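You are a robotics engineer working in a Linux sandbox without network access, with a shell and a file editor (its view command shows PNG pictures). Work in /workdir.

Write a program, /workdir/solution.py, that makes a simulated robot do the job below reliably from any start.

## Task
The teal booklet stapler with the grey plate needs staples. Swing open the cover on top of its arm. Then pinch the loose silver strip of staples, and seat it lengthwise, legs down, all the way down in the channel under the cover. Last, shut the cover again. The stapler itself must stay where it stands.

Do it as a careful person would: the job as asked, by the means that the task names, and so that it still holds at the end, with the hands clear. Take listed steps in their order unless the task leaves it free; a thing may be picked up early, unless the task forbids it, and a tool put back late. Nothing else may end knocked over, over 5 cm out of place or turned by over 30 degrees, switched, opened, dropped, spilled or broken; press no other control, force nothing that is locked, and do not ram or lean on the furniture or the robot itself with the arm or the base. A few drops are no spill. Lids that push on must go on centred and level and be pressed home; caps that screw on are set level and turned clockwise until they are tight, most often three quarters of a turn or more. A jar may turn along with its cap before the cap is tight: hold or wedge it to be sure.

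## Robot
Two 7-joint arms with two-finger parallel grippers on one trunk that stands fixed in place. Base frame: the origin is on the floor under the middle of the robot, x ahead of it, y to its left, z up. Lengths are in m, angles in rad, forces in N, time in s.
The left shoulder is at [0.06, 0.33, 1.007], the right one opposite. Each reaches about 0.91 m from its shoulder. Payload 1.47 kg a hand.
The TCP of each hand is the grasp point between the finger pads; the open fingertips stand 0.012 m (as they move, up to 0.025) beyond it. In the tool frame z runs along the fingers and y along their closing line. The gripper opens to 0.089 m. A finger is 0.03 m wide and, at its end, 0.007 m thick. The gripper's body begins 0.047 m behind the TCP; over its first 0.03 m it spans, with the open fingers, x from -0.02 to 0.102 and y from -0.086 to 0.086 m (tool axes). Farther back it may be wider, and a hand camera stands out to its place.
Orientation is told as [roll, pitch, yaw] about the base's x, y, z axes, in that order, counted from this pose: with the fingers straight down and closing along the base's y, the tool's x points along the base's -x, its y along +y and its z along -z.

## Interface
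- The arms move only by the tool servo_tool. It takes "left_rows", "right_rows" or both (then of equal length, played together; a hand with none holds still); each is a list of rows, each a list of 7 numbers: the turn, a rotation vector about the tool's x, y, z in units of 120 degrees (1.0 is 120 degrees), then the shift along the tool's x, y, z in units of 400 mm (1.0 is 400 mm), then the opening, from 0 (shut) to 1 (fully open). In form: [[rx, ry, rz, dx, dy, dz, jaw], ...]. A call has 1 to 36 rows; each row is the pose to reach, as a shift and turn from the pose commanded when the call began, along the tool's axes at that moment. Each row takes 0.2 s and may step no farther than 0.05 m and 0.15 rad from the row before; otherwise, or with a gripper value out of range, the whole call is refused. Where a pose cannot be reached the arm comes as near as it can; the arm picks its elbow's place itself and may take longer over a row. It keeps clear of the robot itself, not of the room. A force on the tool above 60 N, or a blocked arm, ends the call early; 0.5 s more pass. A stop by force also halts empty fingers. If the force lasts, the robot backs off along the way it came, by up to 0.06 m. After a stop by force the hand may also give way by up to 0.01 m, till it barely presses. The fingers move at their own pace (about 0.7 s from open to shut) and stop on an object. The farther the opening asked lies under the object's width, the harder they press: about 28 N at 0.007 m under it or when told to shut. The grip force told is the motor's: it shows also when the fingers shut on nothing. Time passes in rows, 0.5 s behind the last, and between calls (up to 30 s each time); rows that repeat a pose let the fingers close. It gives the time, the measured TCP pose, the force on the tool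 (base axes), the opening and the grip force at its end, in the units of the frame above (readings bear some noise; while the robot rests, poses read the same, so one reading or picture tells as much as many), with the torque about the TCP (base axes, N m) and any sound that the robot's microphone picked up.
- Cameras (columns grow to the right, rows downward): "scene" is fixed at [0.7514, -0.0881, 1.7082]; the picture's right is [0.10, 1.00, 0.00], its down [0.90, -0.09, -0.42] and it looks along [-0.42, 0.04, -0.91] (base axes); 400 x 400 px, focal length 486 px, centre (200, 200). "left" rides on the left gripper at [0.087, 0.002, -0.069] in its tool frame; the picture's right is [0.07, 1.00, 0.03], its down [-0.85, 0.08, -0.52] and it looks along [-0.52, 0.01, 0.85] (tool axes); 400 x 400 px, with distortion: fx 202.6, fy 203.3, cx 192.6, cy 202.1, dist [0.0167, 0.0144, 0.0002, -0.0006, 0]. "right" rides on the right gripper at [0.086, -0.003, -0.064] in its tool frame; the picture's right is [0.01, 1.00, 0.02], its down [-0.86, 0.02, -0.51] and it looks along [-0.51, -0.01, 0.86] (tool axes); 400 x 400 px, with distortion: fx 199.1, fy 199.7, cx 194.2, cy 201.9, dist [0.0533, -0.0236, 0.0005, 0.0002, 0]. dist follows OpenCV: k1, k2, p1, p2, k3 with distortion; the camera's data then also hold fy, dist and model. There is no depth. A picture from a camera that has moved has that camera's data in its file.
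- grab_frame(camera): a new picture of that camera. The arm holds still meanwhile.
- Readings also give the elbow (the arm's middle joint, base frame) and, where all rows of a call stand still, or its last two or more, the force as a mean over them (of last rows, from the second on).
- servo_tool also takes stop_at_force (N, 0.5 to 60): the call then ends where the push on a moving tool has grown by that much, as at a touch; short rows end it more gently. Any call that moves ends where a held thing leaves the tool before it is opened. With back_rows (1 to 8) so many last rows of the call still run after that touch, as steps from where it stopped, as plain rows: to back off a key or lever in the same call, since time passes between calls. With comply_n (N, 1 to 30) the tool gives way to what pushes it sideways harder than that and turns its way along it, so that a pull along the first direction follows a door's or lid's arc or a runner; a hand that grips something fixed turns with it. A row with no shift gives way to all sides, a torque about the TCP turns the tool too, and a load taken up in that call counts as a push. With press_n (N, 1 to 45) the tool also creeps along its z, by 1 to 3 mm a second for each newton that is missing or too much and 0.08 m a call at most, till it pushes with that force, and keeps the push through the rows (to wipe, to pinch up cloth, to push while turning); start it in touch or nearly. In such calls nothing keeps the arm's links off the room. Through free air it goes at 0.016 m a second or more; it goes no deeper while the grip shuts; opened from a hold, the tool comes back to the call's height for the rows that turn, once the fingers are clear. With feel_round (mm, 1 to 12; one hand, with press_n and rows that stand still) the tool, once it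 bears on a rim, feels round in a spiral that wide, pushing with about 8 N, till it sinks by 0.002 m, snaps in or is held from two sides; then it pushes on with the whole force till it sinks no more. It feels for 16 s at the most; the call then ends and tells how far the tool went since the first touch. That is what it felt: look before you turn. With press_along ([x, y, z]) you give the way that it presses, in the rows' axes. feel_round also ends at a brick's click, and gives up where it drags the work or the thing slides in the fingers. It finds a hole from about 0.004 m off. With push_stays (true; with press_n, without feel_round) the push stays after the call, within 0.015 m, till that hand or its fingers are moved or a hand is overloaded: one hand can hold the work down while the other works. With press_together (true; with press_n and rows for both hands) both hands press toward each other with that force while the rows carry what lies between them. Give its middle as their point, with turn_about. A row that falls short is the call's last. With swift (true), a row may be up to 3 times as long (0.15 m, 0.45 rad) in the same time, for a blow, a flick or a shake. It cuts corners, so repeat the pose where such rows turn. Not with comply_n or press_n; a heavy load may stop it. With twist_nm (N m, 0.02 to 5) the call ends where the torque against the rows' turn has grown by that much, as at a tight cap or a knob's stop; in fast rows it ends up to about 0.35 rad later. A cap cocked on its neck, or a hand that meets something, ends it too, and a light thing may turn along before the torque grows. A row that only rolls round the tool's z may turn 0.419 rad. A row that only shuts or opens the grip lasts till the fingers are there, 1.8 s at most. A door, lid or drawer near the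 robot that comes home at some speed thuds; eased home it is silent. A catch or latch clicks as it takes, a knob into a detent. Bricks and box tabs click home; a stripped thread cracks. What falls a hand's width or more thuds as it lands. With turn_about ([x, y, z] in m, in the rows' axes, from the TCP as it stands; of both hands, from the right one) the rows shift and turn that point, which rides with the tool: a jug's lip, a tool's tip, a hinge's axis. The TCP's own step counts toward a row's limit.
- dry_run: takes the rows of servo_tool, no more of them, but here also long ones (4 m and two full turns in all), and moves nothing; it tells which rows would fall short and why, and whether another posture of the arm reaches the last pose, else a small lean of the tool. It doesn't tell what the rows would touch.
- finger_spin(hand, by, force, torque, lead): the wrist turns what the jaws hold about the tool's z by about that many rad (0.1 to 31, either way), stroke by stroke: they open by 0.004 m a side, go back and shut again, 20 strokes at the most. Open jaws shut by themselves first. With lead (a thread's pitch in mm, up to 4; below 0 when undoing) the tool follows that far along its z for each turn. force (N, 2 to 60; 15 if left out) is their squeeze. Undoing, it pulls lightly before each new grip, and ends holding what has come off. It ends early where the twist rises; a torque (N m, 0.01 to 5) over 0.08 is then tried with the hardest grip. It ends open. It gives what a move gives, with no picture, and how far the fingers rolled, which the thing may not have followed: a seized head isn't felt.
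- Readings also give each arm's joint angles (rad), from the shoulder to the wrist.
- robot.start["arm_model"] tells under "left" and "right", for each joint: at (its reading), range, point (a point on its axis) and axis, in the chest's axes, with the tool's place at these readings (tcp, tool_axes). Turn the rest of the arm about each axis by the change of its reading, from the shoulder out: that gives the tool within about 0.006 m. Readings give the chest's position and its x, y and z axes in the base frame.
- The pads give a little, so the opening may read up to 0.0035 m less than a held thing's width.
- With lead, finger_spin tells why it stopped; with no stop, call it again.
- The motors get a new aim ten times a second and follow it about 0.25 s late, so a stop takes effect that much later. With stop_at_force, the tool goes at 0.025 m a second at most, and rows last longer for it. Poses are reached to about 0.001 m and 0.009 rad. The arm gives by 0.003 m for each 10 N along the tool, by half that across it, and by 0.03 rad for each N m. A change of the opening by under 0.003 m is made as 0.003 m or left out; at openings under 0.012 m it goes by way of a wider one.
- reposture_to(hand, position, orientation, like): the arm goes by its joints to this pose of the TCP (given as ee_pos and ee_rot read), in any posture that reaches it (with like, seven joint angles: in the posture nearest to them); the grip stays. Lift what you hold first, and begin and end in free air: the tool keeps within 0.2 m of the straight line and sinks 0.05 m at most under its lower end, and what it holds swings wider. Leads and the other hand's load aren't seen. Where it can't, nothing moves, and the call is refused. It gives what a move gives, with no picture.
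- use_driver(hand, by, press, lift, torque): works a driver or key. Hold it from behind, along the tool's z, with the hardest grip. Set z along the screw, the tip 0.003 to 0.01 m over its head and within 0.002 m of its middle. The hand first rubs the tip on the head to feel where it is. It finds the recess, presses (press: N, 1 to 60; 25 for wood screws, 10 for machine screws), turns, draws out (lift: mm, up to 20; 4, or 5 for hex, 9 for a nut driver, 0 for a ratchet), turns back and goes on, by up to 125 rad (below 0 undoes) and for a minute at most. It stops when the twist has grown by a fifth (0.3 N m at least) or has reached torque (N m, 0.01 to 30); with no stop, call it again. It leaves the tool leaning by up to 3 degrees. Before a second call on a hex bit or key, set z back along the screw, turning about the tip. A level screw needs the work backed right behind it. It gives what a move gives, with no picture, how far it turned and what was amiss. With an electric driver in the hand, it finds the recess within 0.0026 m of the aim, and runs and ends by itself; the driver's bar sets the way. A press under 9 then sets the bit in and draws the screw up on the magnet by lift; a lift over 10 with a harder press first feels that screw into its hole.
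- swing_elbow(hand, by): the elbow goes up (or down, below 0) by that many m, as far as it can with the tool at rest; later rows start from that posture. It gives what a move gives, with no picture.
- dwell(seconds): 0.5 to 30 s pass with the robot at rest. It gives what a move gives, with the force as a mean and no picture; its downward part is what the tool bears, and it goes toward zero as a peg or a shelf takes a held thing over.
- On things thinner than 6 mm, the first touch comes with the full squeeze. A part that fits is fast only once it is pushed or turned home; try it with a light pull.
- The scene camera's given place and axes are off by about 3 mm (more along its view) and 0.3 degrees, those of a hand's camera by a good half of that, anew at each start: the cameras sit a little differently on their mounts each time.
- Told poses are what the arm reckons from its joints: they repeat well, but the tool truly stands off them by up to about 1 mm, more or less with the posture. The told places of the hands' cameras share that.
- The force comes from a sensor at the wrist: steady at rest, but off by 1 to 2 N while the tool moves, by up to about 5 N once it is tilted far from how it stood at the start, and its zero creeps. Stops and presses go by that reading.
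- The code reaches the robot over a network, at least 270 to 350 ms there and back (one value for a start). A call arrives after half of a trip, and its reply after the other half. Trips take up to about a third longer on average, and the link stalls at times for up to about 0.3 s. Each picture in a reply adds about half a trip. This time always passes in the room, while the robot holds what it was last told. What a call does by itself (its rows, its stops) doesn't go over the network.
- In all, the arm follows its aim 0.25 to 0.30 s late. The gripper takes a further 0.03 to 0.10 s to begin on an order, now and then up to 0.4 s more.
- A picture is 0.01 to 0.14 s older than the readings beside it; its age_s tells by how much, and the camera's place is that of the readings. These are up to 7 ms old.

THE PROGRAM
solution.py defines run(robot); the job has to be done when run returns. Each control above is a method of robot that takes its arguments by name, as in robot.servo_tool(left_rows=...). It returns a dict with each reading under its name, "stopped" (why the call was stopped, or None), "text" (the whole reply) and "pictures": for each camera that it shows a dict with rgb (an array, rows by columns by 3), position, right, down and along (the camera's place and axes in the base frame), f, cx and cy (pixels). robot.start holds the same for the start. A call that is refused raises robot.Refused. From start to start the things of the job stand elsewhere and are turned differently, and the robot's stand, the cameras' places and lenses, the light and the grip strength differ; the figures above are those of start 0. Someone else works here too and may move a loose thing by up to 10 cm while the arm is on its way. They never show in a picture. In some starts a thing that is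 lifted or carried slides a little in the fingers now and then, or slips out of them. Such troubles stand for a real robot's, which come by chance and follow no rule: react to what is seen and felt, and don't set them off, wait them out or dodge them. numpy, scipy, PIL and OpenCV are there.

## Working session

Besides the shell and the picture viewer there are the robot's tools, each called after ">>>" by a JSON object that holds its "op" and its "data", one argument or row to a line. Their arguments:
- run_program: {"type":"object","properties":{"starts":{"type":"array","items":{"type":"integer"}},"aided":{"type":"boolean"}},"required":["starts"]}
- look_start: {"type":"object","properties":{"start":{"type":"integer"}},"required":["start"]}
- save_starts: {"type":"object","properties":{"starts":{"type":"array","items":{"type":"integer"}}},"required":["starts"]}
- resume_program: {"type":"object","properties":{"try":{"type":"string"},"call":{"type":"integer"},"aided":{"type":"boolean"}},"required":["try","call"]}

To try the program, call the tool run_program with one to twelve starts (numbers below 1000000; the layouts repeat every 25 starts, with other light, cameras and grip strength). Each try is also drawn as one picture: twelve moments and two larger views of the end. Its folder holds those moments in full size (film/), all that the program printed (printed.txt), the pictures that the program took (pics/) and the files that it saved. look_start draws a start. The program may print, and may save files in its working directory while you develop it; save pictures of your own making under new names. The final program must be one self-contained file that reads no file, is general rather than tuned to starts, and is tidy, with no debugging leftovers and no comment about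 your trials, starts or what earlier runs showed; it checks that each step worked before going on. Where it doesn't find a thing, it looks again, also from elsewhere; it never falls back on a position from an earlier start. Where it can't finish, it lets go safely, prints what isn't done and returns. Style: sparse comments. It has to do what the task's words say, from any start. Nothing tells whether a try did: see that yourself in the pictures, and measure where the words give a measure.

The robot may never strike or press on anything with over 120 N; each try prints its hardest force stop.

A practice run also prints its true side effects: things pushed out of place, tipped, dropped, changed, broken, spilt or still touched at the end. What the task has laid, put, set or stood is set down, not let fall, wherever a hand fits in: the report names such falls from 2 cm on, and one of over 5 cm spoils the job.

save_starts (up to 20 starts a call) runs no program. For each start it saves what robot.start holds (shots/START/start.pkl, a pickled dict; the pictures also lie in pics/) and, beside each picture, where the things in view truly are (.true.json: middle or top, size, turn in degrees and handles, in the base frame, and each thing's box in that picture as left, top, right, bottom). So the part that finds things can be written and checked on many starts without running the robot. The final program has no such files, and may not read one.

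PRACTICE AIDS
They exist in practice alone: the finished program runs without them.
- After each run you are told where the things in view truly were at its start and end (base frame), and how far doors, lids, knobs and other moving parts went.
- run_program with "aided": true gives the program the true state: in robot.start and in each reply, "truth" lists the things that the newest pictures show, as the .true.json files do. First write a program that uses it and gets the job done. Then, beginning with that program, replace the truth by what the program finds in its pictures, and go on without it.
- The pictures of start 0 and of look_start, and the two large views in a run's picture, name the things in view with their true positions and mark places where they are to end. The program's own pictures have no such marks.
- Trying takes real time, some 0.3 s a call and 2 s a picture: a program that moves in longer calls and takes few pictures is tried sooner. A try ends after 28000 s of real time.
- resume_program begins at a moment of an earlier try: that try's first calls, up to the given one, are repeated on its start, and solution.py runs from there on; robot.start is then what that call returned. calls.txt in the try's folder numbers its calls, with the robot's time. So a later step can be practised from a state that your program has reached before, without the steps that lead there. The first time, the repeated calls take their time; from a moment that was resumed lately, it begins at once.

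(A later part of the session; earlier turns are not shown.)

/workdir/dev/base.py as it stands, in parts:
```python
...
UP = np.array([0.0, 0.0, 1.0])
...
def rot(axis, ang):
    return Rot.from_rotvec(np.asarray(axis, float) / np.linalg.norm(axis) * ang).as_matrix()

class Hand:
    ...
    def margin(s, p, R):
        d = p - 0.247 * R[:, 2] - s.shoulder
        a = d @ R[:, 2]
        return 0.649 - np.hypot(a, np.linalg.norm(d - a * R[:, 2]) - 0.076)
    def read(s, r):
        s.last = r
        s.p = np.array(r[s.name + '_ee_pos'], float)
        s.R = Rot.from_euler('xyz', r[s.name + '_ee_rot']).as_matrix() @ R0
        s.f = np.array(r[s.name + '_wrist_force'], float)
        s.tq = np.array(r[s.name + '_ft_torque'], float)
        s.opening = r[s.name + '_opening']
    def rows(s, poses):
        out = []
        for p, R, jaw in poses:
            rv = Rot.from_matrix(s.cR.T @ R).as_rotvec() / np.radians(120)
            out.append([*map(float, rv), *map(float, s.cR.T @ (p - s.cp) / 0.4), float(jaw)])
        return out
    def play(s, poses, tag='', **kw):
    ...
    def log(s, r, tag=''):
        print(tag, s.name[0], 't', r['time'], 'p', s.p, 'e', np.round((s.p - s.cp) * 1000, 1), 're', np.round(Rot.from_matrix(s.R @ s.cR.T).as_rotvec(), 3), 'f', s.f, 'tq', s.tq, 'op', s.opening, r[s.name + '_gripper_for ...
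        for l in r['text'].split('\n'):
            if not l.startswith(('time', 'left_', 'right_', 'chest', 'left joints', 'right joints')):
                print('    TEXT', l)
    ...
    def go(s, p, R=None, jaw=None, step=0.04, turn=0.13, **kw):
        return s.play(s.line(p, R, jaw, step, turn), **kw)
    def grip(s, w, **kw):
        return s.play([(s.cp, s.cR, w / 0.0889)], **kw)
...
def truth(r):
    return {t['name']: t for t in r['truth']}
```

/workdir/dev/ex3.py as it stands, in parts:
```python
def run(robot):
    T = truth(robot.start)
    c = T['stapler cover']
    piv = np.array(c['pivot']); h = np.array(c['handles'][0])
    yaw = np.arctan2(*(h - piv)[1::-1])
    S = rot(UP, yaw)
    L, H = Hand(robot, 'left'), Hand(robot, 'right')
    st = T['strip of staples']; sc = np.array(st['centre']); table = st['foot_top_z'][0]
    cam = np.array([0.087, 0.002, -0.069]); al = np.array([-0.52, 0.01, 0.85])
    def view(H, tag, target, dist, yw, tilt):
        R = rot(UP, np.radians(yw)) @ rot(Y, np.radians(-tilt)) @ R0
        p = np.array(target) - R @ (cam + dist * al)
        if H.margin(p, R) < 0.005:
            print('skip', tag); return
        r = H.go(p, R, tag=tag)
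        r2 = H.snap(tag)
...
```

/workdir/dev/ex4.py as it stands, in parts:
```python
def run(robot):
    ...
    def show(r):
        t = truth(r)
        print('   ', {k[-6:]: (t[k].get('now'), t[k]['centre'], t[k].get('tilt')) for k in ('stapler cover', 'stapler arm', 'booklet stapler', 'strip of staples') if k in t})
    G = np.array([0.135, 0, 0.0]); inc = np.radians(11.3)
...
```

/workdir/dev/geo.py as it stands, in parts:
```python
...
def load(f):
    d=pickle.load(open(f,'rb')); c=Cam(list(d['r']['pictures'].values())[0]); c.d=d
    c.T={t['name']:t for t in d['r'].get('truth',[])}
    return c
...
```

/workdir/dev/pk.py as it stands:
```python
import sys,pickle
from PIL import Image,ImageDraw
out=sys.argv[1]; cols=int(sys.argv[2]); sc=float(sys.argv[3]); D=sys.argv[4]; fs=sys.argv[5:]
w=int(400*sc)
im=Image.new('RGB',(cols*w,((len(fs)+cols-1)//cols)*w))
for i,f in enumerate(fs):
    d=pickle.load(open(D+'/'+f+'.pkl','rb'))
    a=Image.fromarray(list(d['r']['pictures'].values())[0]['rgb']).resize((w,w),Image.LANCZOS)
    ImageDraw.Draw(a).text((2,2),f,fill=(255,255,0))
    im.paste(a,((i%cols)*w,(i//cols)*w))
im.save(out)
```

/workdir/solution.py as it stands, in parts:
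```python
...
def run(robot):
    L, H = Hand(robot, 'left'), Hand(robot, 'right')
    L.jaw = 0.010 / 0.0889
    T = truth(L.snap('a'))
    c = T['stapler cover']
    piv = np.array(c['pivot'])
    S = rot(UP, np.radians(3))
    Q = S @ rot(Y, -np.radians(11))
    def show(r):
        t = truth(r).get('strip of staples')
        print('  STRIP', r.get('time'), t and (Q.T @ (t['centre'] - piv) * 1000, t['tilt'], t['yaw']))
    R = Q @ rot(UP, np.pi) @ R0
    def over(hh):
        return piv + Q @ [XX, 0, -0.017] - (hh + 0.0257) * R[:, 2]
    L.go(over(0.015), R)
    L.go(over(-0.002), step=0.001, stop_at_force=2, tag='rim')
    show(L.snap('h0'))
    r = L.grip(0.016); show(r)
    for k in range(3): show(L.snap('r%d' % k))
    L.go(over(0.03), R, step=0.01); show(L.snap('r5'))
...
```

```bash
cd /workdir && cat > dev/ex6.py <<'E'

RB = np.diag([1.0, -1.0, -1.0])
D = np.radians
def ori(psi, tau): return rot(UP, psi) @ rot(Y, -tau) @ RB
def wrap(a): return (a + np.pi) % (2 * np.pi) - np.pi
def path(h, p, psi, tau, jaw=None, n=None, step=0.04):
    p = np.asarray(p, float); jaw = h.jaw if jaw is None else jaw
    n = n or max(1, int(np.ceil(max(np.linalg.norm(p - h.cp) / step, np.hypot(psi - h.psi, tau - h.tau) / 0.125))))
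    out = [(h.cp + (p - h.cp) * k / n, ori(h.psi + (psi - h.psi) * k / n, h.tau + (tau - h.tau) * k / n), jaw) for k in range(1, n + 1)]
    h.psi, h.tau = psi, tau
    return out
def mv(h, p, psi=None, tau=None, jaw=None, step=0.04, **kw):
    return h.play(path(h, p, h.psi if psi is None else psi, h.tau if tau is None else tau, jaw, step=step), **kw)
def both(robot, L, H, a, b, n):
    A, B = path(L, *a, n=n), path(H, *b, n=n)
    r = robot.servo_tool(left_rows=L.rows(A), right_rows=H.rows(B))
    for h, P in ((L, A), (H, B)):
        h.read(r); h.cp, h.cR, h.jaw = P[-1]; h.log(r, 'both')

def run(robot):
    T = truth(robot.start)
    L, H = Hand(robot, 'left'), Hand(robot, 'right')
    L.psi, H.psi, L.tau, H.tau = -np.pi, np.pi, 0, 0
    def snap(h, tag, cam=None):
        r = h.snap(tag, cam); T.update(truth(r)); return r
    both(robot, L, H, ([0.40, 0.19, 1.15], -np.pi, 0), ([0.40, -0.21, 1.15], np.pi, 0), 7)
    both(robot, L, H, ([0.45, 0.19, 1.15], 0, 0), ([0.45, -0.21, 1.15], 0, 0), 22)
    k = 0
    for x, ys in ((0.52, np.linspace(0.0, 0.4, 6)), (0.60, np.linspace(0.4, 0.0, 6))):
        for y in ys:
            both(robot, L, H, ([x, y, 1.13], 0, D(20)), ([x, y - 0.4, 1.13], 0, D(20)), 6 if k == 0 else 2)
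            snap(L, 'svl%02d' % k); snap(H, 'svr%02d' % k); k += 1
    c = T['stapler cover']
    piv = np.array(c['pivot']); h = np.array(c['handles'][0])
    yaw = np.arctan2(*(h - piv)[1::-1]); S = rot(UP, yaw); a0 = D(c['now']); inc = D(11)
    Q = S @ rot(Y, -inc)
    def show(tag):
        s = T['strip of staples']; c = T['stapler cover']
        print('##', tag, 'cover', c['now'], 'moved', (c['pivot'] - piv) * 1000, 'tilt', T['booklet stapler']['tilt'], 'strip', s['centre'], np.round(Q.T @ np.subtract(s['centre'], c['pivot']) * 1000, 1), s['yaw'], s['tilt'])
    park = {L: [0.36, 0.42, 1.16], H: [0.36, -0.42, 1.16]}
    mv(L, park[L], 0, 0)
    mv(H, piv + S @ [0.12, 0, 0.28], yaw, D(20))
    mv(H, piv + S @ [0.07, 0.0, 0.15], yaw - D(50), D(0)); snap(H, 'f0')
    mv(H, piv + S @ [0.07, 0.0, 0.15], yaw + D(50), D(10)); snap(H, 'f1')
    mv(H, piv + S @ [0.125, 0, 0.13], yaw, D(10)); snap(H, 'f2')
    def at(a, back=0.0):
        tau = D(10) + max(0, a - D(35))
        R = ori(yaw, tau)
        return piv + S @ rot(Y, -a - inc) @ [0.135, 0, 0] - (back + 0.018) * R[:, 2], R, tau
    def swing(a, b, dn=0.06, **kw):
        n = max(4, int(abs(b - a) / dn) + 1)
        r = H.play([(*at(x)[:2], H.jaw) for x in np.linspace(a, b, n + 1)[1:]] + [(*at(b)[:2], H.jaw)] * 2, tag='sw%.1f' % np.degrees(b), **kw)
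        H.tau = at(b)[2]
    mv(H, at(a0, 0.03)[0], yaw, at(a0)[2], jaw=0.55); snap(H, 'f3')
    mv(H, at(a0)[0], step=0.015); H.grip(0.029, tag='grip')
    a = a0
    if a0 < 0.02:
        for b in D([0.6, 1.0, 1.4, 1.8, 2.4, 4]):
            swing(a, b); a = b
        snap(H, 'c0'); show('unlatched')
    swing(a, D(96))
    H.grip(0.05); mv(H, at(D(96), 0.04)[0]); snap(H, 'c1'); show('open')
    mv(H, H.cp + 0.07 * UP)
    mv(H, piv + S @ [0.11, 0, 0.21], yaw, D(15)); snap(H, 'c2')
    mv(H, piv + S @ [0.07, 0, 0.21], yaw + D(50), D(10)); snap(H, 'c3')
    mv(H, [*H.cp[:2], 1.13], yaw, D(15))
    sc = np.array(T['strip of staples']['centre'])
    P = L if sc[1] > 0 else H
    if P is L: mv(H, park[H], 0, 0)
    snap(P, 'sc1', 'scene')
    def clear(p):
        return min([np.linalg.norm(np.subtract(t['centre'], p)[:2]) - 0.5 * max(t['size'][:2]) for n, t in T.items() if 'stapl' not in n and 'foot_top_z' in t and t['size'][2] > 0.05] + [0.12])
    def pick(tag, ends=False, tau=0):
        for it, hh in enumerate((0.30, 0.12, 0.04, 0.015)):
            st = T['strip of staples']; sc = np.array(st['centre']); table = st['foot_top_z'][0]
            az = np.arctan2(*(sc - P.shoulder)[1::-1])
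            opts = [az + wrap(D(st['yaw'] + k + 90 * ends) - az) for k in (0, 180)]
            psi = max(opts, key=lambda q: clear(sc + rot(UP, q) @ [0.09, 0, 0]) * (not ends) - 0.015 * abs(q - az) - (abs(q - az) > 2.6)) if it == 0 else min(opts, key=lambda q: abs(q - P.psi))
            t = tau
            tip = np.array([*sc[:2], table + hh + 0.015 * np.sin(tau)])
            if it == 0:
                while P.margin(tip - 0.0257 * ori(psi, t)[:, 2], ori(psi, t)) < 0.015: tip -= rot(UP, az) @ [0.01, 0, 0]
            else:
                while P.margin(tip - 0.0257 * ori(psi, t)[:, 2], ori(psi, t)) < 0.005: tip -= rot(UP, az) @ [0.003, 0, 0]
            mv(P, tip - 0.0257 * ori(psi, t)[:, 2], psi, t, jaw=1.0 if it < 2 else (0.8 if ends else 0.36)); snap(P, tag + '%d' % it); show(tag)
        mv(P, P.cp - 0.03 * UP, step=0.0015, stop_at_force=2, tag='touch')
        mv(P, P.cp + (0.0055 if ends else 0.002) * UP)
        P.grip(0.049 if ends else 0.010, tag='grip'); snap(P, tag + 'g')
        mv(P, P.cp + 0.025 * UP, step=0.01); snap(P, tag + 'h'); show('lifted')
        return table
    if P.margin(sc + 0.025 * UP, RB) < 0.015:
        table = pick('e', True, D(25))
        mv(P, [*(piv + S @ [0.28, -0.14, 0])[:2], P.cp[2]])
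        mv(P, [*(piv + S @ [0.12, -0.14, 0])[:2], P.cp[2]])
        mv(P, P.cp - 0.04 * UP, step=0.0015, stop_at_force=2, tag='touch')
        P.grip(0.065); mv(P, P.cp + 0.2 * UP); snap(P, 'staged'); show('staged')
    table = pick('p')
    goal = piv + Q @ [0.085, 0, -0.007]
    R = ori(yaw, inc)
    over = lambda hh: goal - (hh + 0.0257) * R[:, 2]
    blocked = min(clear(P.cp + (goal - P.cp) * s) for s in np.linspace(0, 1, 20)) < 0.115
    z = table + (0.22 if blocked else 0.125)
    mv(P, [*P.cp[:2], z], tag='up')
    mv(P, [*over(0.05)[:2], z], yaw, inc + D(5), tag='carry'); snap(P, 'h0'); show('carried')
    if P.opening > 0.0115:
        mv(P, over(0.03), yaw, inc); snap(P, 'h1')
        goal = np.array(T['stapler cover']['pivot']) + Q @ [0.085, 0, -0.007]
        mv(P, over(0.008)); snap(P, 'h2'); show('over')
        mv(P, over(-0.005), step=0.001, stop_at_force=2, tag='rim'); snap(P, 'h3'); show('rim')
        P.grip(0.017); snap(P, 'r0'); show('rel')
        mv(P, over(0.02), step=0.01); P.grip(0.07); snap(P, 'r1'); show('rel')
    mv(P, over(0.07), jaw=1.0); snap(P, 'r2'); show('rel')
    mv(P, piv + S @ [0.09, 0, 0.21], yaw, D(20))
    if P is L:
        mv(P, piv + S @ [0.05, 0, 0.29], yaw, D(20))
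        mv(L, park[L], 0, 0)
        mv(H, piv + S @ [0.0, 0, 0.29], yaw, D(30))
    piv0 = piv; piv = np.array(T['stapler cover']['pivot']); a = D(T['stapler cover']['now'])
    mv(H, at(a, 0.04)[0] + 0.07 * UP, yaw, at(a)[2], jaw=0.55); snap(H, 'd0')
    mv(H, at(a, 0.04)[0]); mv(H, at(a)[0], step=0.015); H.grip(0.029, tag='grip')
    swing(a, D(6)); snap(H, 'd1'); show('near')
    H.grip(0.05); mv(H, at(D(6), 0.045)[0]); snap(H, 'd2'); H.grip(0.0)
    mv(H, at(0, 0.0)[0], step=0.002, stop_at_force=8, tag='press'); snap(H, 'd3'); show('pressed')
    mv(H, at(0, 0.04)[0]); mv(H, piv + S @ [0.125, 0, 0.13], yaw, D(10), jaw=1.0); snap(H, 'z0')
    mv(H, piv + S @ [0.07, 0.0, 0.13], yaw + D(60), D(5)); snap(H, 'z1'); piv = piv0; show('end')
E
cat dev/base.py dev/ex6.py > solution.py
# keep the reply short: log to a file
sed -i '1i import builtins\n_log = open("log.txt", "w")\ndef print(*a):\n    builtins.print(*a, file=_log, flush=True)' solution.py
```

```text
(no output)
```

>>> {"op": "run_program", "data": {
  "starts": [4,7,9,21],
  "aided": true
}}

```text
start 4: the program crashed; ended at 82 s after 60 calls; force stops 0; side effects: stapler was pushed out of place; stapler hangs over the edge; picture: runs/010_start4/film.png
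truly, at the start (base frame, m): stapler cover middle [0.579, -0.121, 0.873], turned to -0.0 degrees (shut 0.0, open 100.0); strip of staples middle [0.656, 0.19, 0.812], turned -148.0 degrees; stapler magazine top [0.588, -0.121, 0.857], turned 88.0 degrees; stapler arm middle [0.588, -0.121, 0.856], turned to -0.0 degrees (shut 0.0, open 11.0); bottle of craft paint middle [0.582, 0.064, 0.86], turned 105.0 degrees; booklet stapler middle [0.619, -0.122, 0.84], turned 88.0 degrees
truly, at the end (base frame, m): stapler cover middle [0.515, -0.118, 0.873], turned to -0.0 degrees (shut 0.0, open 100.0); strip of staples middle [0.656, 0.19, 0.812], turned -148.0 degrees; stapler magazine top [0.525, -0.118, 0.857], turned 89.0 degrees; stapler arm middle [0.525, -0.118, 0.856], turned to -0.0 degrees (shut 0.0, open 11.0); booklet stapler middle [0.556, -0.118, 0.84], turned 89.0 degrees; bottle of craft paint middle [0.582, 0.064, 0.86], turned 105.0 degrees; book middle [0.631, 0.397, 0.92], turned 124.0 degrees; pencil middle [0.864, -0.04, 0.813], turned -8.0 degrees; pencil middle [0.832, 0.048, 0.813], turned 22.0 degrees; tag punch lever middle [0.875, -0.275, 0.87], turned to -0.0 degrees (shut 0.0, open 22.0); tag punch middle [0.841, -0.289, 0.834], turned -67.0 degrees; pencil middle [0.895, -0.013, 0.813], turned -7.0 degrees
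truly, parts that move: stapler cover turns from 0 (shut) to 100 (open) degrees: -0 at the start, -0 to 0.1 on the way, -0 at the end; stapler arm turns from 0 (shut) to 11 (open) degrees: -0 at the start, -0 to -0 on the way, -0 at the end; embosser lever turns from 0 (shut) to 20 (open) degrees: -0 at the start, -0 to -0 on the way, -0 at the end; tag punch lever turns from 0 (shut) to 22 (open) degrees: -0 at the start, -0 to -0 on the way, -0 at the end; postal scale tare button slides from 0 (shut) to 2 (open) mm: -0 at the start, -0 to -0 on the way, -0 at the end
Traceback (most recent call last):
  File "solution.py", line 139, in run
    H.grip(0.05); mv(H, at(D(96), 0.04)[0]); snap(H, 'c1'); show('open')
                  ~~^^^^^^^^^^^^^^^^^^^^^^^
  File "solution.py", line 90, in mv
    return h.play(path(h, p, h.psi if psi is None else psi, h.tau if tau is None else tau, jaw, step=step), **kw)
           ~~~~~~^^^^^^^^^^^^^^^^^^^^^^^^^^^^^^^^^^^^^^^^^^^^^^^^^^^^^^^^^^^^^^^^^^^^^^^^^^^^^^^^^^^^^^^^^^^^^^^^
  File "solution.py", line 45, in play
    r = s.robot.servo_tool(**{s.name + '_rows': s.rows(part)}, **kw)
Refused: row 1 steps farther than a row can; nothing moved

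start 7: the program ran to its end; ended at 195 s after 126 calls; force stops 0; side effects: none; picture: runs/010_start7/film.png
truly, at the start (base frame, m): stapler cover middle [0.58, -0.116, 0.854], turned to -0.0 degrees (shut 0.0, open 100.0); strip of staples middle [0.805, -0.081, 0.793], turned 126.0 degrees; stapler magazine top [0.589, -0.115, 0.838], turned 93.0 degrees; stapler arm middle [0.589, -0.115, 0.837], turned to -0.0 degrees (shut 0.0, open 11.0)
truly, at the end (base frame, m): stapler cover middle [0.581, -0.116, 0.854], turned to -0.0 degrees (shut 0.0, open 100.0); strip of staples middle [0.805, -0.081, 0.793], turned 126.0 degrees; stapler magazine top [0.59, -0.116, 0.838], turned 93.0 degrees; stapler arm middle [0.59, -0.116, 0.837], turned to -0.0 degrees (shut 0.0, open 11.0); booklet stapler middle [0.621, -0.114, 0.821], turned 93.0 degrees; can of dog food middle [0.627, 0.166, 0.844], turned -99.0 degrees; tag punch lever middle [0.894, -0.21, 0.851], turned to -0.0 degrees (shut 0.0, open 22.0); tag punch middle [0.861, -0.228, 0.815], turned -61.0 degrees; pencil middle [0.876, -0.016, 0.794], turned 7.0 degrees; pencil middle [0.862, 0.038, 0.794], turned 2.0 degrees; pencil middle [0.849, 0.092, 0.794], turned -10.0 degrees; seal embosser middle [0.836, -0.405, 0.815], turned -76.0 degrees; treat pouch middle [0.801, 0.222, 0.795]
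truly, parts that move: stapler cover turns from 0 (shut) to 100 (open) degrees: -0 at the start, -0 to 97.4 on the way, -0 at the end; stapler arm turns from 0 (shut) to 11 (open) degrees: -0 at the start, -0 to -0 on the way, -0 at the end; embosser lever turns from 0 (shut) to 20 (open) degrees: -0 at the start, -0 to -0 on the way, -0 at the end; postal scale tare button slides from 0 (shut) to 2 (open) mm: -0 at the start, -0 to -0 on the way, -0 at the end; tag punch lever turns from 0 (shut) to 22 (open) degrees: -0 at the start, -0 to -0 on the way, -0 at the end

start 9: the program crashed; ended at 149 s after 106 calls; force stops 1, the hardest at 80 N; side effects: stapler tipped; stapler on the floor; stapler was pushed out of place; stapler is still touched; staples a1 was dropped, not set down; picture: runs/010_start9/film.png
truly, at the start (base frame, m): stapler cover middle [0.575, 0.037, 0.868], turned to -0.0 degrees (shut 0.0, open 100.0); strip of staples middle [0.664, 0.309, 0.807], turned -22.0 degrees; stapler magazine top [0.585, 0.035, 0.851], turned 83.0 degrees; bottle of hardener middle [0.525, 0.199, 0.883], turned -50.0 degrees; stapler arm middle [0.585, 0.035, 0.851], turned to -0.0 degrees (shut 0.0, open 11.0)
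truly, at the end (base frame, m): strip of staples middle [0.161, 0.095, 0.049], turned 164.0 degrees; stapler magazine top [0.317, -0.001, 0.039], turned 106.0 degrees; bottle of hardener middle [0.525, 0.199, 0.883], turned -50.0 degrees; pencil middle [0.858, 0.134, 0.807], turned -15.0 degrees; pencil middle [0.841, 0.251, 0.807], turned -1.0 degrees; pencil middle [0.863, 0.212, 0.807], turned 5.0 degrees; treat pouch middle [0.776, 0.339, 0.809]
truly, parts that move: stapler cover turns from 0 (shut) to 100 (open) degrees: -0 at the start, -0 to 2.3 on the way, 2.3 at the end; stapler arm turns from 0 (shut) to 11 (open) degrees: -0 at the start, -0 to -0 on the way, -0 at the end; embosser lever turns from 0 (shut) to 20 (open) degrees: -0 at the start, -0 to -0 on the way, -0 at the end; postal scale tare button slides from 0 (shut) to 2 (open) mm: -0 at the start, -0 to -0 on the way, -0 at the end; tag punch lever turns from 0 (shut) to 22 (open) degrees: -0 at the start, -0 to -0 on the way, -0 at the end
Traceback (most recent call last):
  File "solution.py", line 197, in run
    mv(H, at(a, 0.04)[0]); mv(H, at(a)[0], step=0.015); H.grip(0.029, tag='grip')
    ~~^^^^^^^^^^^^^^^^^^^
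  File "solution.py", line 90, in mv
    return h.play(path(h, p, h.psi if psi is None else psi, h.tau if tau is None else tau, jaw, step=step), **kw)
           ~~~~~~^^^^^^^^^^^^^^^^^^^^^^^^^^^^^^^^^^^^^^^^^^^^^^^^^^^^^^^^^^^^^^^^^^^^^^^^^^^^^^^^^^^^^^^^^^^^^^^^
  File "solution.py", line 45, in play
    r = s.robot.servo_tool(**{s.name + '_rows': s.rows(part)}, **kw)
Refused: row 1 steps farther than a row can; nothing moved

start 21: the program ran to its end; ended at 177 s after 114 calls; force stops 0; side effects: none; picture: runs/010_start21/film.png
truly, at the start (base frame, m): stapler cover middle [0.537, -0.201, 0.876], turned to 8.4 degrees (shut 0.0, open 100.0); strip of staples middle [0.706, 0.11, 0.804], turned 176.0 degrees; stapler magazine top [0.55, -0.2, 0.849], turned 97.0 degrees; stapler arm middle [0.55, -0.2, 0.848], turned to -0.0 degrees (shut 0.0, open 11.0); bottle of craft paint middle [0.481, -0.416, 0.85], turned -106.0 degrees; booklet stapler middle [0.581, -0.196, 0.832], turned 97.0 degrees
truly, at the end (base frame, m): stapler cover middle [0.543, -0.2, 0.869], turned to 2.6 degrees (shut 0.0, open 100.0); strip of staples middle [81.64, 10.901, -99.996], turned -172.0 degrees; stapler magazine top [0.554, -0.199, 0.849], turned 97.0 degrees; stapler arm middle [0.554, -0.199, 0.848], turned to -0.0 degrees (shut 0.0, open 11.0); booklet stapler middle [0.585, -0.195, 0.832], turned 97.0 degrees; bottle of craft paint middle [0.481, -0.416, 0.85], turned -106.0 degrees; pencil middle [0.803, -0.065, 0.805], turned -26.0 degrees; tag punch lever middle [0.843, -0.332, 0.862], turned to -0.0 degrees (shut 0.0, open 22.0); tag punch middle [0.806, -0.338, 0.826], turned -81.0 degrees; pencil middle [0.853, -0.136,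 0.805], turned -4.0 degrees; mug middle [0.59, 0.302, 0.849], turned 0.0 degrees; embosser lever middle [0.771, -0.527, 0.897], turned to -0.0 degrees (shut 0.0, open 20.0); seal embosser middle [0.746, -0.532, 0.826], turned -80.0 degrees; pencil middle [0.89, -0.013, 0.805], turned 5.0 degrees
truly, parts that move: stapler cover turns from 0 (shut) to 100 (open) degrees: 8.4 at the start, 2.5 to 95.5 on the way, 2.6 at the end; stapler arm turns from 0 (shut) to 11 (open) degrees: -0 at the start, -0 to -0 on the way, -0 at the end; embosser lever turns from 0 (shut) to 20 (open) degrees: -0 at the start, -0 to -0 on the way, -0 at the end; tag punch lever turns from 0 (shut) to 22 (open) degrees: -0 at the start, -0 to -0 on the way, -0 at the end; postal scale tare button slides from 0 (shut) to 2 (open) mm: -0 at the start, -0 to -0 on the way, -0 at the end
```

```bash
cd /workdir; f(){ sed -E "s/ t [0-9.]* p/ p/; s/ re \[[^]]*\]//; s/ tq \[[^]]*\]//; s/  +/ /g" | cut -c1-170; }; for s in 4 7 9; do echo == $s; grep -A1 -E "^sw" runs/010_start$s/log.txt | f | head -10; done; echo; echo == 7; grep -A22 "## open" runs/010_start7/log.txt | f | tail -18; echo == 21; grep -A40 "## lifted" runs/010_start21/log.txt | f
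```

```text
== 4
sw0.6 r p [ 0.6319 -0.1226 0.9003] e [ 0.9 -0.4 -1.6] f [-1.3 0. -0.8] op 0.032 16.7 m 0.140
sw1.0 r p [ 0.6309 -0.1229 0.9006] e [ 0. -0.7 -2.2] f [-1.4 -0.1 -3.7] op 0.032 16.1 m 0.141
sw1.4 r p [ 0.6311 -0.1231 0.9007] e [ 0.4 -0.9 -3. ] f [-0.9 -0.2 -7. ] op 0.032 16.6 m 0.140
sw1.8 r p [ 0.631 -0.1222 0.9011] e [ 0.5 0. -3.5] f [-0.9 0.1 -9.1] op 0.032 16.6 m 0.140
sw2.4 r p [ 0.6303 -0.1225 0.902 ] e [ 0.2 -0.3 -4. ] f [-0.5 0.2 -9.3] op 0.032 16.8 m 0.140
sw4.0 r p [ 0.6297 -0.1228 0.9063] e [ 0.5 -0.6 -3.4] f [-0.5 -0.1 -9.7] op 0.032 16.9 m 0.140
## unlatched cover 0.1 moved [-2. 0. 6.] tilt 0 strip [0.656, 0.19, 0.812] [133.4 313. -77.9] -148.0 0
sw96.0 r p [ 0.5333 -0.1183 1.0013] e [87.8 -2.2 9.3] f [-2.1 -0.3 -1. ] op 0.0281 0.1 m 0.288
 TEXT stopped in row 17 (right hand): the held thing left the tool; the commanded pose is now the measured one
== 7
sw0.6 r p [ 0.6312 -0.1132 0.8817] e [-0.7 0. -1.2] f [-0.6 -0.2 -2.2] op 0.032 16.4 m 0.143
sw1.0 r p [ 0.6312 -0.1133 0.8819] e [-0.5 -0.1 -1.9] f [-0.8 -0.1 -5.3] op 0.032 17.0 m 0.143
sw1.4 r p [ 0.6313 -0.1134 0.882 ] e [-0.2 -0.2 -2.7] f [ 0. -0.1 -8.5] op 0.032 16.8 m 0.143
sw1.8 r p [ 0.6316 -0.1135 0.8825] e [ 0.3 -0.3 -3.1] f [-0.3 -0.1 -9.6] op 0.032 15.6 m 0.142
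sw2.4 r p [ 0.6316 -0.1125 0.8889] e [0.6 0.8 1.9] f [2.3 1.1 0.5] op 0.032 17.4 m 0.141
sw4.0 r p [ 0.6299 -0.1134 0.8895] e [-0.2 -0.1 -1.2] f [-0.5 -0.3 -2.2] op 0.032 17.0 m 0.143
## unlatched cover 3.4 moved [0. 0. 0.] tilt 0 strip [0.805, -0.081, 0.793] [ 289.5 23.1 -102.1] 126.0 0
sw96.0 r p [ 0.4464 -0.123 0.974 ] e [-0.2 -0. 1. ] f [-2. -0.9 3.4] op 0.032 17.0 m 0.455
 r p [ 0.4461 -0.1229 0.9739] e [-0.5 0.1 0.9] f [-0.8 0.2 1. ] op 0.0496 0.0 m 0.455
--
== 9
sw0.6 r p [0.6266 0.0311 0.8948] e [-0.6 0.4 -2.1] f [-0.1 0.6 -2.9] op 0.0321 16.5 m 0.071
sw1.0 r p [0.6265 0.0311 0.8948] e [-0.5 0.4 -3. ] f [-1.2 0.1 -6. ] op 0.0321 16.7 m 0.071
sw1.4 r p [0.6268 0.031 0.8949] e [-0. 0.2 -3.8] f [ 0.6 0.8 -9. ] op 0.0321 16.5 m 0.071
sw1.8 r p [0.6271 0.031 0.8953] e [ 0.5 0.2 -4.3] f [ 0.5 -0.1 -10.4] op 0.0321 16.4 m 0.071
sw2.4 r p [0.6265 0.0309 0.8963] e [ 0.2 0.1 -4.7] f [ 0.5 -0.2 -10.7] op 0.0321 16.1 m 0.071
sw4.0 r p [0.625 0.031 0.9005] e [-0.4 0.1 -4.2] f [ 0.5 -0.1 -10.9] op 0.0321 16.6 m 0.071
## unlatched cover 0.1 moved [-2. 0. 6.] tilt 0 strip [0.664, 0.309, 0.807] [122.5 280.9 -75.8] -22.0 0
sw96.0 r p [0.4425 0.0531 0.9858] e [-0.4 0.4 -1.2] f [ 2.8 1.1 -11.8] op 0.0321 16.6 m 0.282
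 r p [0.4427 0.053 0.9875] e [-0.2 0.3 0.5] f [ 2.3 1.2 -1.4] op 0.0495 0.1 m 0.282

== 7
 r p [ 0.7391 -0.1064 1.1187] e [-0.2 0. -0.9] f [-0.3 0.3 0.4] op 0.0884 0.1 m 0.023
## e cover 97.4 moved [-1. 0. 0.] tilt 0 strip [0.805, -0.081, 0.793] [ 290.4 23. -102.3] 126.0 0
 r p [ 0.7963 -0.0876 0.9408] e [ 0.1 -0.2 1.2] f [-0.2 0.1 0.3] op 0.0884 0.0 m 0.029
## e cover 97.4 moved [-1. 0. 0.] tilt 0 strip [0.805, -0.081, 0.793] [ 290.4 23. -102.3] 126.0 0
 r p [ 0.7965 -0.0873 0.859 ] e [ 0.3 0.1 -0.6] f [-0.2 0. 0.5] op 0.0717 0.0 m 0.040
## e cover 97.4 moved [-1. 0. 0.] tilt 0 strip [0.805, -0.081, 0.793] [ 290.4 23. -102.3] 126.0 0
 r p [ 0.7961 -0.0875 0.8333] e [-0.1 -0.1 -1.3] f [ 0. -0.1 0.1] op 0.0717 0.0 m 0.042
## e cover 97.4 moved [-1. 0. 0.] tilt 0 strip [0.805, -0.081, 0.793] [ 290.4 23. -102.3] 126.0 0
touch r p [ 0.796 -0.0871 0.8134] e [-0.2 0.3 8.8] f [-0.2 0.2 1. ] op 0.0717 0.0 m 0.042
 TEXT stopped in row 17 (right hand): the force on the tool changed by as much as was asked; the commanded pose now lies on the row's line, as far along as the tool got
 STOP stopped in row 17 (right hand): the force on the tool changed by as much as was asked; the commanded pose now lies on the row's line, as far along as the tool got
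 r p [ 0.7959 -0.0872 0.8197] e [-0.1 -0.1 0.8] f [-0.2 0. 0.3] op 0.0717 0.0 m 0.042
grip r p [ 0.7957 -0.0873 0.8194] e [-0.3 -0.2 0.5] f [-0.1 0.1 0.5] op 0.0483 0.1 m 0.044
 r p [ 0.7961 -0.0869 0.8449] e [0.1 0.2 1. ] f [-0.1 -0.1 0.1] op 0.0483 0.0 m 0.042
## lifted cover 97.4 moved [-1. 0. 0.] tilt 0 strip [0.805, -0.081, 0.793] [ 290.4 23. -102.3] 126.0 0
 r p [ 0.7905 -0.2439 0.8429] e [ 0.5 1.2 -1. ] f [-0.1 0. 0.2] op 0.0483 0.1 m 0.073
 r p [ 0.631 -0.2534 0.843 ] e [ 0.8 0.1 -0.9] f [-0.1 0.4 0.4] op 0.0483 0.0 m 0.232
touch r p [ 0.6312 -0.2537 0.8177] e [ 1. -0.2 13.8] f [-0.1 0.2 0.5] op 0.0483 0.1 m 0.234
== 21
## lifted cover 95.2 moved [-4. 0. 0.] tilt 0 strip [0.706, 0.109, 0.829] [272.5 288.2 -73.3] 176.0 0
up l p [0.7041 0.1103 0.9969] e [ -1.8 0.9 -24.1] f [ 0.5 -0.5 -0.5] op 0.0127 5.9 m 0.000
 TEXT left hand out of reach, approached as far as the arm can: row 5 (row 5: the arm is stretched; short by 0.023 m and 0.0 rad)
 STOP None
carry l p [ 0.5332 -0.2013 1.0221] e [-0.7 0.5 1.1] f [0.2 0.1 0.1] op 0.0127 6.0 m 0.003
## carried cover 95.2 moved [-4. 0. 0.] tilt 0 strip [0.54, -0.201, 0.999] [107.6 -0.4 131.9] -174.0 16
 l p [ 0.5362 -0.2015 0.9143] e [-1.4 -0.1 1.3] f [ 0.1 0.1 -0.6] op 0.0127 5.2 m 0.020
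 l p [ 0.5372 -0.2004 0.8918] e [-0.6 0.5 0.4] f [-0.1 -0.3 -0.4] op 0.0127 5.8 m 0.025
## over cover 95.2 moved [-4. 0. 0.] tilt 0 strip [0.542, -0.2, 0.869] [84.9 0.4 3.9] -173.0 11
rim l p [ 0.5386 -0.2005 0.8836] e [-1.7 0.1 4.9] f [-0.1 0.1 0.9] op 0.0127 5.3 m 0.026
 TEXT stopped in row 12 (left hand): the force on the tool changed by as much as was asked; the commanded pose now lies on the row's line, as far along as the tool got
 STOP stopped in row 12 (left hand): the force on the tool changed by as much as was asked; the commanded pose now lies on the row's line, as far along as the tool got
## rim cover 95.2 moved [-4. 0. 0.] tilt 0 strip [0.543, -0.2, 0.86] [84.2 0.3 -5.2] -173.0 11
 l p [ 0.5386 -0.2005 0.8837] e [0. 0. 0.1] f [ 0. -0.2 0.4] op 0.0164 0.0 m 0.026
## rel cover 95.2 moved [-4. 0. 0.] tilt 0 strip [0.529, -0.202, 0.848] [ 68. -0.1 -14.2] -172.0 11
 l p [ 0.535 -0.2012 0.9032] e [-0.5 -0.1 -0. ] f [-0.1 -0.1 -0.1] op 0.0164 0.0 m 0.024
 l p [ 0.5351 -0.2009 0.9027] e [-0.4 0.2 -0.5] f [ 0.3 -0.2 0. ] op 0.0705 0.0 m 0.026
## rel cover 95.2 moved [-4. 0. 0.] tilt 0 strip [0.529, -0.202, 0.848] [ 68. -0.1 -14.2] -172.0 11
 l p [ 0.5256 -0.2022 0.9516] e [-0.5 0.1 -0.7] f [-0.2 -0.3 -0.4] op 0.0884 0.1 m 0.018
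## rel cover 95.2 moved [-4. 0. 0.] tilt 0 strip [0.529, -0.202, 0.848] [ 68. -0.1 -14.2] -172.0 11
 l p [ 0.5444 -0.1991 1.0286] e [ -9. 0.4 -30.4] f [-0.3 -0.4 0.3] op 0.0884 0.1 m 0.000
 TEXT left hand out of reach, approached as far as the arm can: row 3 (row 3: the arm is stretched; short by 0.031 m and 0.052 rad)
 STOP None
 l p [ 0.5383 -0.1991 1.0468] e [ 24.6 5.1 -92.2] f [-0.1 -0.1 -0.1] op 0.0884 0.0 m 0.000
 TEXT left hand out of reach, approached as far as the arm can: row 1 (row 1: the arm is stretched; short by 0.019 m and 0.017 rad)
 STOP None
 l p [0.3593 0.4201 1.1601] e [-0.7 0.1 0.1] f [-0.4 -0.5 0.1] op 0.0884 0.1 m 0.184
 r p [ 0.4637 -0.2098 1.1375] e [-0.3 0.2 -1.5] f [-0.2 -1. 1.4] op 0.0497 0.2 m 0.265
 r p [ 0.3686 -0.2205 1.0666] e [ 0.2 0.2 -1.7] f [ 1.8 -1.4 2.6] op 0.0497 0.0 m 0.541
 r p [ 0.3686 -0.2206 0.9967] e [ 0.2 0.1 -1.6] f [ 2. -1.3 2.5] op 0.0497 0.0 m 0.576
 r p [ 0.4063 -0.2161 0.9833] e [ 0.5 0.3 -1.4] f [ 1.8 -1.3 2.7] op 0.0497 0.1 m 0.541
grip r p [ 0.4061 -0.2161 0.9833] e [ 0.3 0.3 -1.4] f [ 1.6 -1.4 2.6] op 0.032 20.4 m 0.542
sw6.0 r p [ 0.5862 -0.1954 0.9079] e [ 1.1 -0.1 1.7] f [-1. -0.1 4.8] op 0.032 20.2 m 0.201
## near cover 6.5 moved [5. 0. 0.] tilt 0 strip [0.531, -0.202, 0.848] [ 65.1 0.3 -13.7] -172.0 11
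 r p [ 0.5863 -0.1954 0.9077] e [ 1.2 -0.1 1.5] f [-0.2 0. 0.8] op 0.0497 0.1 m 0.200
 r p [ 0.5777 -0.1974 0.9495] e [ 0.3 -1.2 -1. ] f [ 0. -0.1 0.3] op 0.0497 0.1 m 0.197
 r p [ 0.578 -0.197 0.9496] e [ 0.6 -0.8 -0.9] f [-0.1 -0.1 0.5] op 0.0 16.8 m 0.198
press r p [ 0.5873 -0.1954 0.9117] e [-1.2 -0.5 19.2] f [ 0.7 -0.3 2.3] op 0.0 14.7 m 0.205
 TEXT stopped in row 25 (right hand): the force on the tool changed by as much as was asked; the commanded pose now lies on the row's line, as far along as the tool got
 STOP stopped in row 25 (right hand): the force on the tool changed by as much as was asked; the commanded pose now lies on the row's line, as far along as the tool got
## pressed cover 2.5 moved [8. 1. 0.] tilt 0 strip [0.534, -0.201, 0.848] [ 65.1 0.3 -13.7] -172.0 11
```

```bash
cd /workdir && tail -5 runs/010_start21/log.txt | cut -c1-200; grep -h "heard" runs/010*/log.txt; python3 - <<'E'
import pickle
for t in ['d1','d2','d3','z0','z1']:
    d=pickle.load(open(f'/workdir/runs/010_start21/{t}.pkl','rb'))
    print(t,[(x['name'],x.get('centre'),x.get('now')) for x in d['r']['truth'] if 'strip' in x['name'] or 'cover' in x['name']])
E
python3 dev/pk.py dev/m.png 5 0.95 runs/010_start21 svl02 svl07 svr02 svr08 c2 h2 r2 d0 d2 z1
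```

```text
## pressed cover 2.5 moved [8. 1. 0.] tilt 0 strip [0.534, -0.201, 0.848] [ 65.1   0.3 -13.7] -172.0 11
 r t 172.2 p [ 0.5804 -0.1962  0.9305] e [-1.2 -0.5 -1.4] re [0.    0.013 0.006] f [0.  0.1 0.5] tq [-0.02  0.02  0.  ] op 0.0 16.8 m 0.199
 r t 173.5 p [ 0.5829 -0.1957  0.9782] e [-1.2 -0.3 -0.8] re [-0.001  0.012  0.004] f [-0.1 -0.1  0.4] tq [0. 0. 0.] op 0.0889 0.0 m 0.178
 r t 176.7 p [ 0.5285 -0.2027  0.9786] e [-1.  -0.9 -0.4] re [-0.002  0.008  0.   ] f [0.  0.2 0.6] tq [-0.03  0.01  0.  ] op 0.0889 0.2 m 0.196
## end cover 2.6 moved [4. 1. 0.] tilt 0 strip [81.64, 10.901, -99.996] [  61166.4    1582.4 -114622. ] -172.0 11
    TEXT heard: click
    TEXT heard: thud, thud, thud
    TEXT heard: thud, thud
d1 [('stapler cover', [0.539, -0.201, 0.874], 6.5), ('strip of staples', [0.531, -0.202, 0.848], None)]
d2 [('stapler cover', [0.539, -0.201, 0.874], 6.4), ('strip of staples', [0.531, -0.202, 0.848], None)]
d3 [('stapler cover', [0.543, -0.2, 0.869], 2.5), ('strip of staples', [0.534, -0.201, 0.848], None)]
z0 [('stapler cover', [0.543, -0.2, 0.869], 2.6), ('strip of staples', [81.64, 10.901, -99.996], None)]
z1 [('stapler cover', [0.543, -0.2, 0.869], 2.6), ('strip of staples', [81.64, 10.901, -99.996], None)]
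```

View /workdir/dev/m.png

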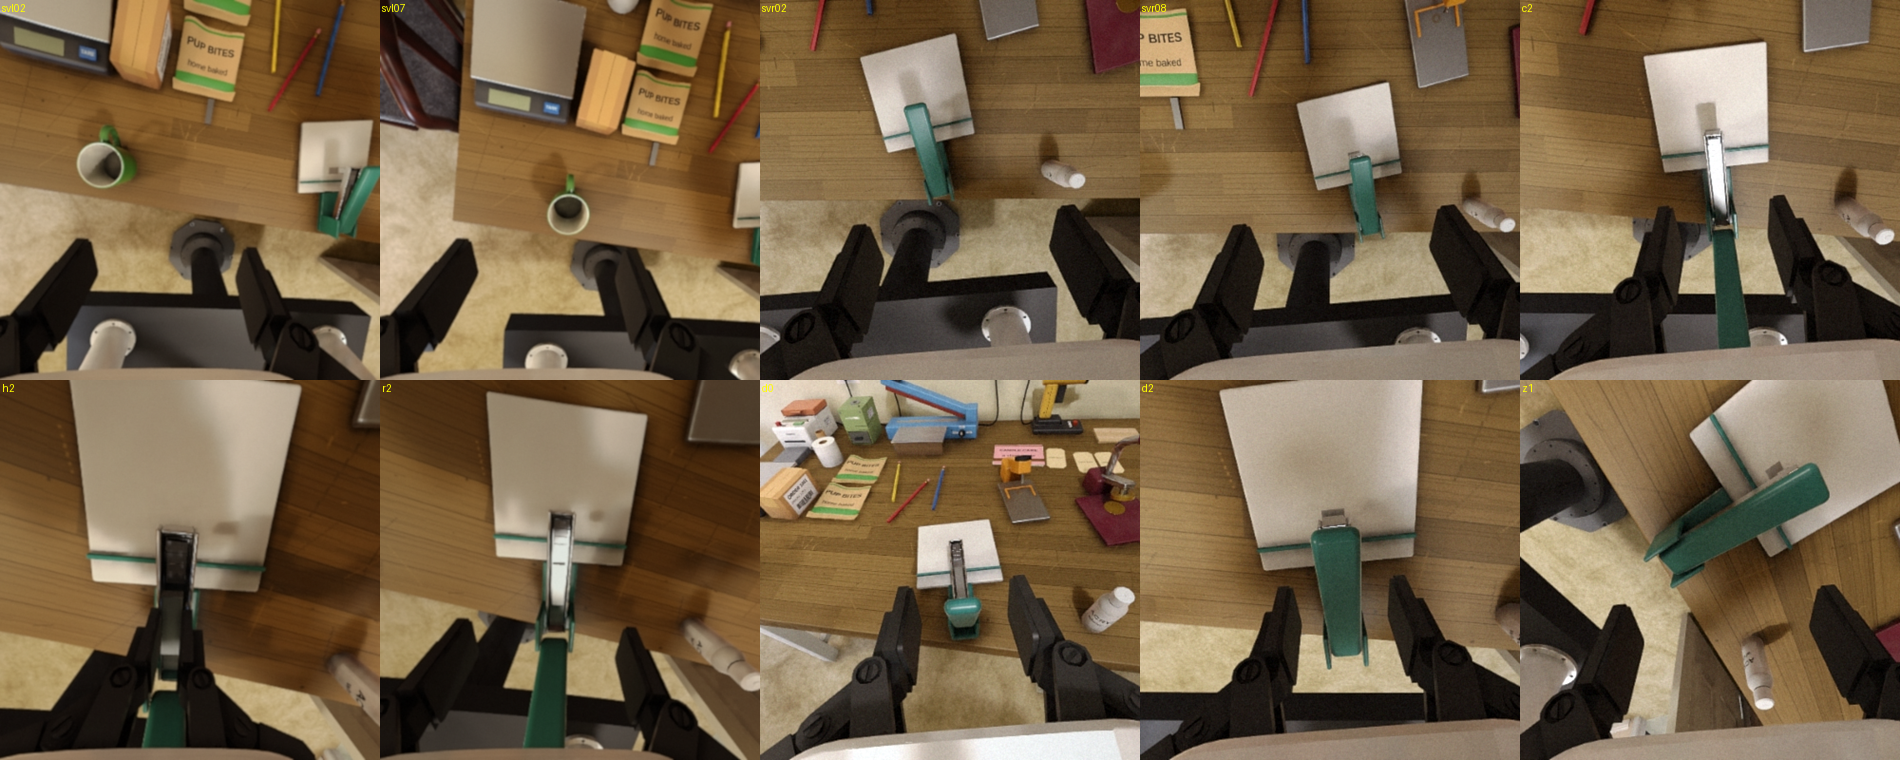

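```bash
cd /workdir && cat > dev/ex7.py <<'E'

RB = np.diag([1.0, -1.0, -1.0]); D = np.radians
def ori(psi, tau): return rot(UP, psi) @ rot(Y, -tau) @ RB
def run(robot):
    L, H = Hand(robot, 'left'), Hand(robot, 'right')
    H.log = L.log = lambda r, tag='': print(tag, H.f, [l for l in r['text'].split('\n') if 'heard' in l or 'stop' in l]) if tag else None
    T = truth(H.snap('a', 'scene')); T.update(truth(H.snap('b'))); T.update(truth(L.snap('c')))
    c = T['stapler cover']; piv = np.array(c['pivot']); yaw = D(T['stapler magazine']['yaw'] - 90)
    S = rot(UP, yaw); inc = D(11); a = D(c['now'])
    def show(tag):
        T.update(truth(H.snap(tag))); print(tag, T['stapler cover']['now'], T['stapler cover']['pivot'], T.get('strip of staples', {}).get('centre'))
    def at(a, back=0.0):
        R = ori(yaw, D(10) + max(0, a - D(35)))
        return piv + S @ rot(Y, -a - inc) @ [0.135, 0, 0] - (back + 0.018) * R[:, 2], R
    def swing(a, b, dn=0.06, **kw):
        n = max(4, int(abs(b - a) / dn) + 1)
        H.play([(*at(x), H.jaw) for x in np.linspace(a, b, n + 1)[1:]] + [(*at(b), H.jaw)] * 2, tag='sw%.1f' % np.degrees(b), **kw)
    if a > 1:
        L.go(L.cp + 0.16 * UP); L.go([0.36, 0.42, 1.16])
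        H.go(at(a, 0.04)[0] + 0.1 * UP, at(a)[1], jaw=0.55); H.go(*at(a, 0.04)); H.go(*at(a)); H.grip(0.029)
        swing(a, D(10)); show('a10'); swing(D(10), D(4)); show('a4'); robot.dwell(seconds=3); show('a4b'); swing(D(4), D(-1.5)); show('a0'); swing(D(-1.5), 0); a = 0
        H.grip(0.05); H.go(*at(a, 0.04)); show('a0b')
    H.go(*at(a, 0.04), jaw=0.55); H.go(*at(a)); H.grip(0.029); swing(a, D(80)); H.grip(0.05); H.go(*at(D(80), 0.04)); H.go(H.cp + 0.07 * UP)
    H.go(piv + S @ [0.14, 0, 0.2], ori(yaw, 0)); H.go(piv + S @ [0.11, 0, 0.07], ori(yaw, 0)); show('re')
E
cat dev/base.py dev/ex7.py > solution.py
```

```text
(no output)
```

>>> {"op": "resume_program", "data": {
  "try": "008_start3",
  "call": 161,
  "aided": true
}}

```text
start 3: the program ran to its end; ended at 266 s after 31 calls; force stops 0; side effects: none; picture: runs/011_start3/film.png
truly, at the start (base frame, m): stapler cover middle [0.502, 0.011, 0.869], turned to -0.0 degrees (shut 0.0, open 100.0); strip of staples middle [0.465, 0.22, 0.808], turned 164.0 degrees; stapler magazine top [0.511, 0.012, 0.852], turned 93.0 degrees; stapler arm middle [0.511, 0.012, 0.851], turned to -0.0 degrees (shut 0.0, open 11.0); tumbler middle [0.555, -0.251, 0.851], turned 178.0 degrees
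truly, at the end (base frame, m): stapler cover middle [0.422, 0.009, 0.931], turned to 83.3 degrees (shut 0.0, open 100.0); strip of staples middle [0.46, 0.011, 0.844], turned -177.0 degrees; stapler magazine top [0.516, 0.014, 0.852], turned 93.0 degrees; stapler arm middle [0.516, 0.014, 0.851], turned to -0.0 degrees (shut 0.0, open 11.0); booklet stapler middle [0.547, 0.016, 0.836], turned 93.0 degrees; tumbler middle [0.555, -0.251, 0.851], turned 178.0 degrees; tag punch middle [0.763, -0.137, 0.83], turned -75.0 degrees; pencil middle [0.806, 0.156, 0.808], turned -15.0 degrees; pencil middle [0.833, 0.119, 0.808], turned -15.0 degrees; pencil middle [0.786, 0.223, 0.808], turned -3.0 degrees; treat pouch middle [0.716, 0.348, 0.809]
truly, parts that move: stapler cover turns from 0 (shut) to 100 (open) degrees: -0 at the start, -0 to 98.7 on the way, 83.3 at the end; stapler arm turns from 0 (shut) to 11 (open) degrees: -0 at the start, -0 to -0 on the way, -0 at the end
sw10.0 [2.  1.9 1.7] []
a10 10.8 [0.428, 0.01, 0.853] [0.46, 0.01, 0.844]
sw4.0 [1.3 0.7 0.7] []
a4 4.8 [0.428, 0.009, 0.853] [0.459, 0.01, 0.844]
a4b 4.8 [0.428, 0.009, 0.853] [0.459, 0.01, 0.844]
sw-1.5 [-1.6 -1.5  4.7] ['heard: click']
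a0 0.3 [0.429, 0.01, 0.853] [0.46, 0.01, 0.844]
sw0.0 [-0.9 -0.8 -1.6] []
a0b -0.0 [0.428, 0.009, 0.853] [0.459, 0.01, 0.844]
sw80.0 [ 1.4  0.4 -4.8] []
re 83.3 [0.429, 0.01, 0.853] [0.46, 0.011, 0.844]
```

>>> {"op": "resume_program", "data": {
  "try": "010_start21",
  "call": 114,
  "aided": true
}}

```text
start 21: the program ran to its end; ended at 207 s after 13 calls; force stops 0; side effects: none; picture: runs/012_start21/film.png
truly, at the start (base frame, m): stapler cover middle [0.537, -0.201, 0.876], turned to 8.4 degrees (shut 0.0, open 100.0); strip of staples middle [0.706, 0.11, 0.804], turned 176.0 degrees; stapler magazine top [0.55, -0.2, 0.849], turned 97.0 degrees; stapler arm middle [0.55, -0.2, 0.848], turned to -0.0 degrees (shut 0.0, open 11.0); bottle of craft paint middle [0.481, -0.416, 0.85], turned -106.0 degrees; booklet stapler middle [0.581, -0.196, 0.832], turned 97.0 degrees
truly, at the end (base frame, m): stapler cover middle [0.461, -0.211, 0.927], turned to 81.0 degrees (shut 0.0, open 100.0); stapler magazine top [0.551, -0.2, 0.849], turned 97.0 degrees; stapler arm middle [0.551, -0.2, 0.848], turned to -0.0 degrees (shut 0.0, open 11.0); booklet stapler middle [0.581, -0.196, 0.832], turned 97.0 degrees; bottle of craft paint middle [0.481, -0.416, 0.85], turned -106.0 degrees; pencil middle [0.803, -0.065, 0.805], turned -26.0 degrees; tag punch middle [0.806, -0.338, 0.826], turned -81.0 degrees; tag punch lever middle [0.843, -0.332, 0.862], turned to -0.0 degrees (shut 0.0, open 22.0); pencil middle [0.853, -0.136, 0.805], turned -4.0 degrees; pencil middle [0.89, -0.013, 0.805], turned 5.0 degrees; embosser lever middle [0.771, -0.527, 0.897], turned to -0.0 degrees (shut 0.0, open 20.0); seal embosser middle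 [0.746, -0.532, 0.826], turned -80.0 degrees; mug middle [0.59, 0.302, 0.849], turned 0.0 degrees; treat pouch middle [0.808, 0.12, 0.806]
truly, parts that move: stapler cover turns from 0 (shut) to 100 (open) degrees: 8.4 at the start, 2.5 to 95.5 on the way, 81 at the end; stapler arm turns from 0 (shut) to 11 (open) degrees: -0 at the start, -0 to -0 on the way, -0 at the end; embosser lever turns from 0 (shut) to 20 (open) degrees: -0 at the start, -0 to -0 on the way, -0 at the end; tag punch lever turns from 0 (shut) to 22 (open) degrees: -0 at the start, -0 to -0 on the way, -0 at the end
sw80.0 [ 2.2 -0.6  3.8] []
re 81.0 [0.465, -0.211, 0.849] [81.64, 10.901, -99.996]
```

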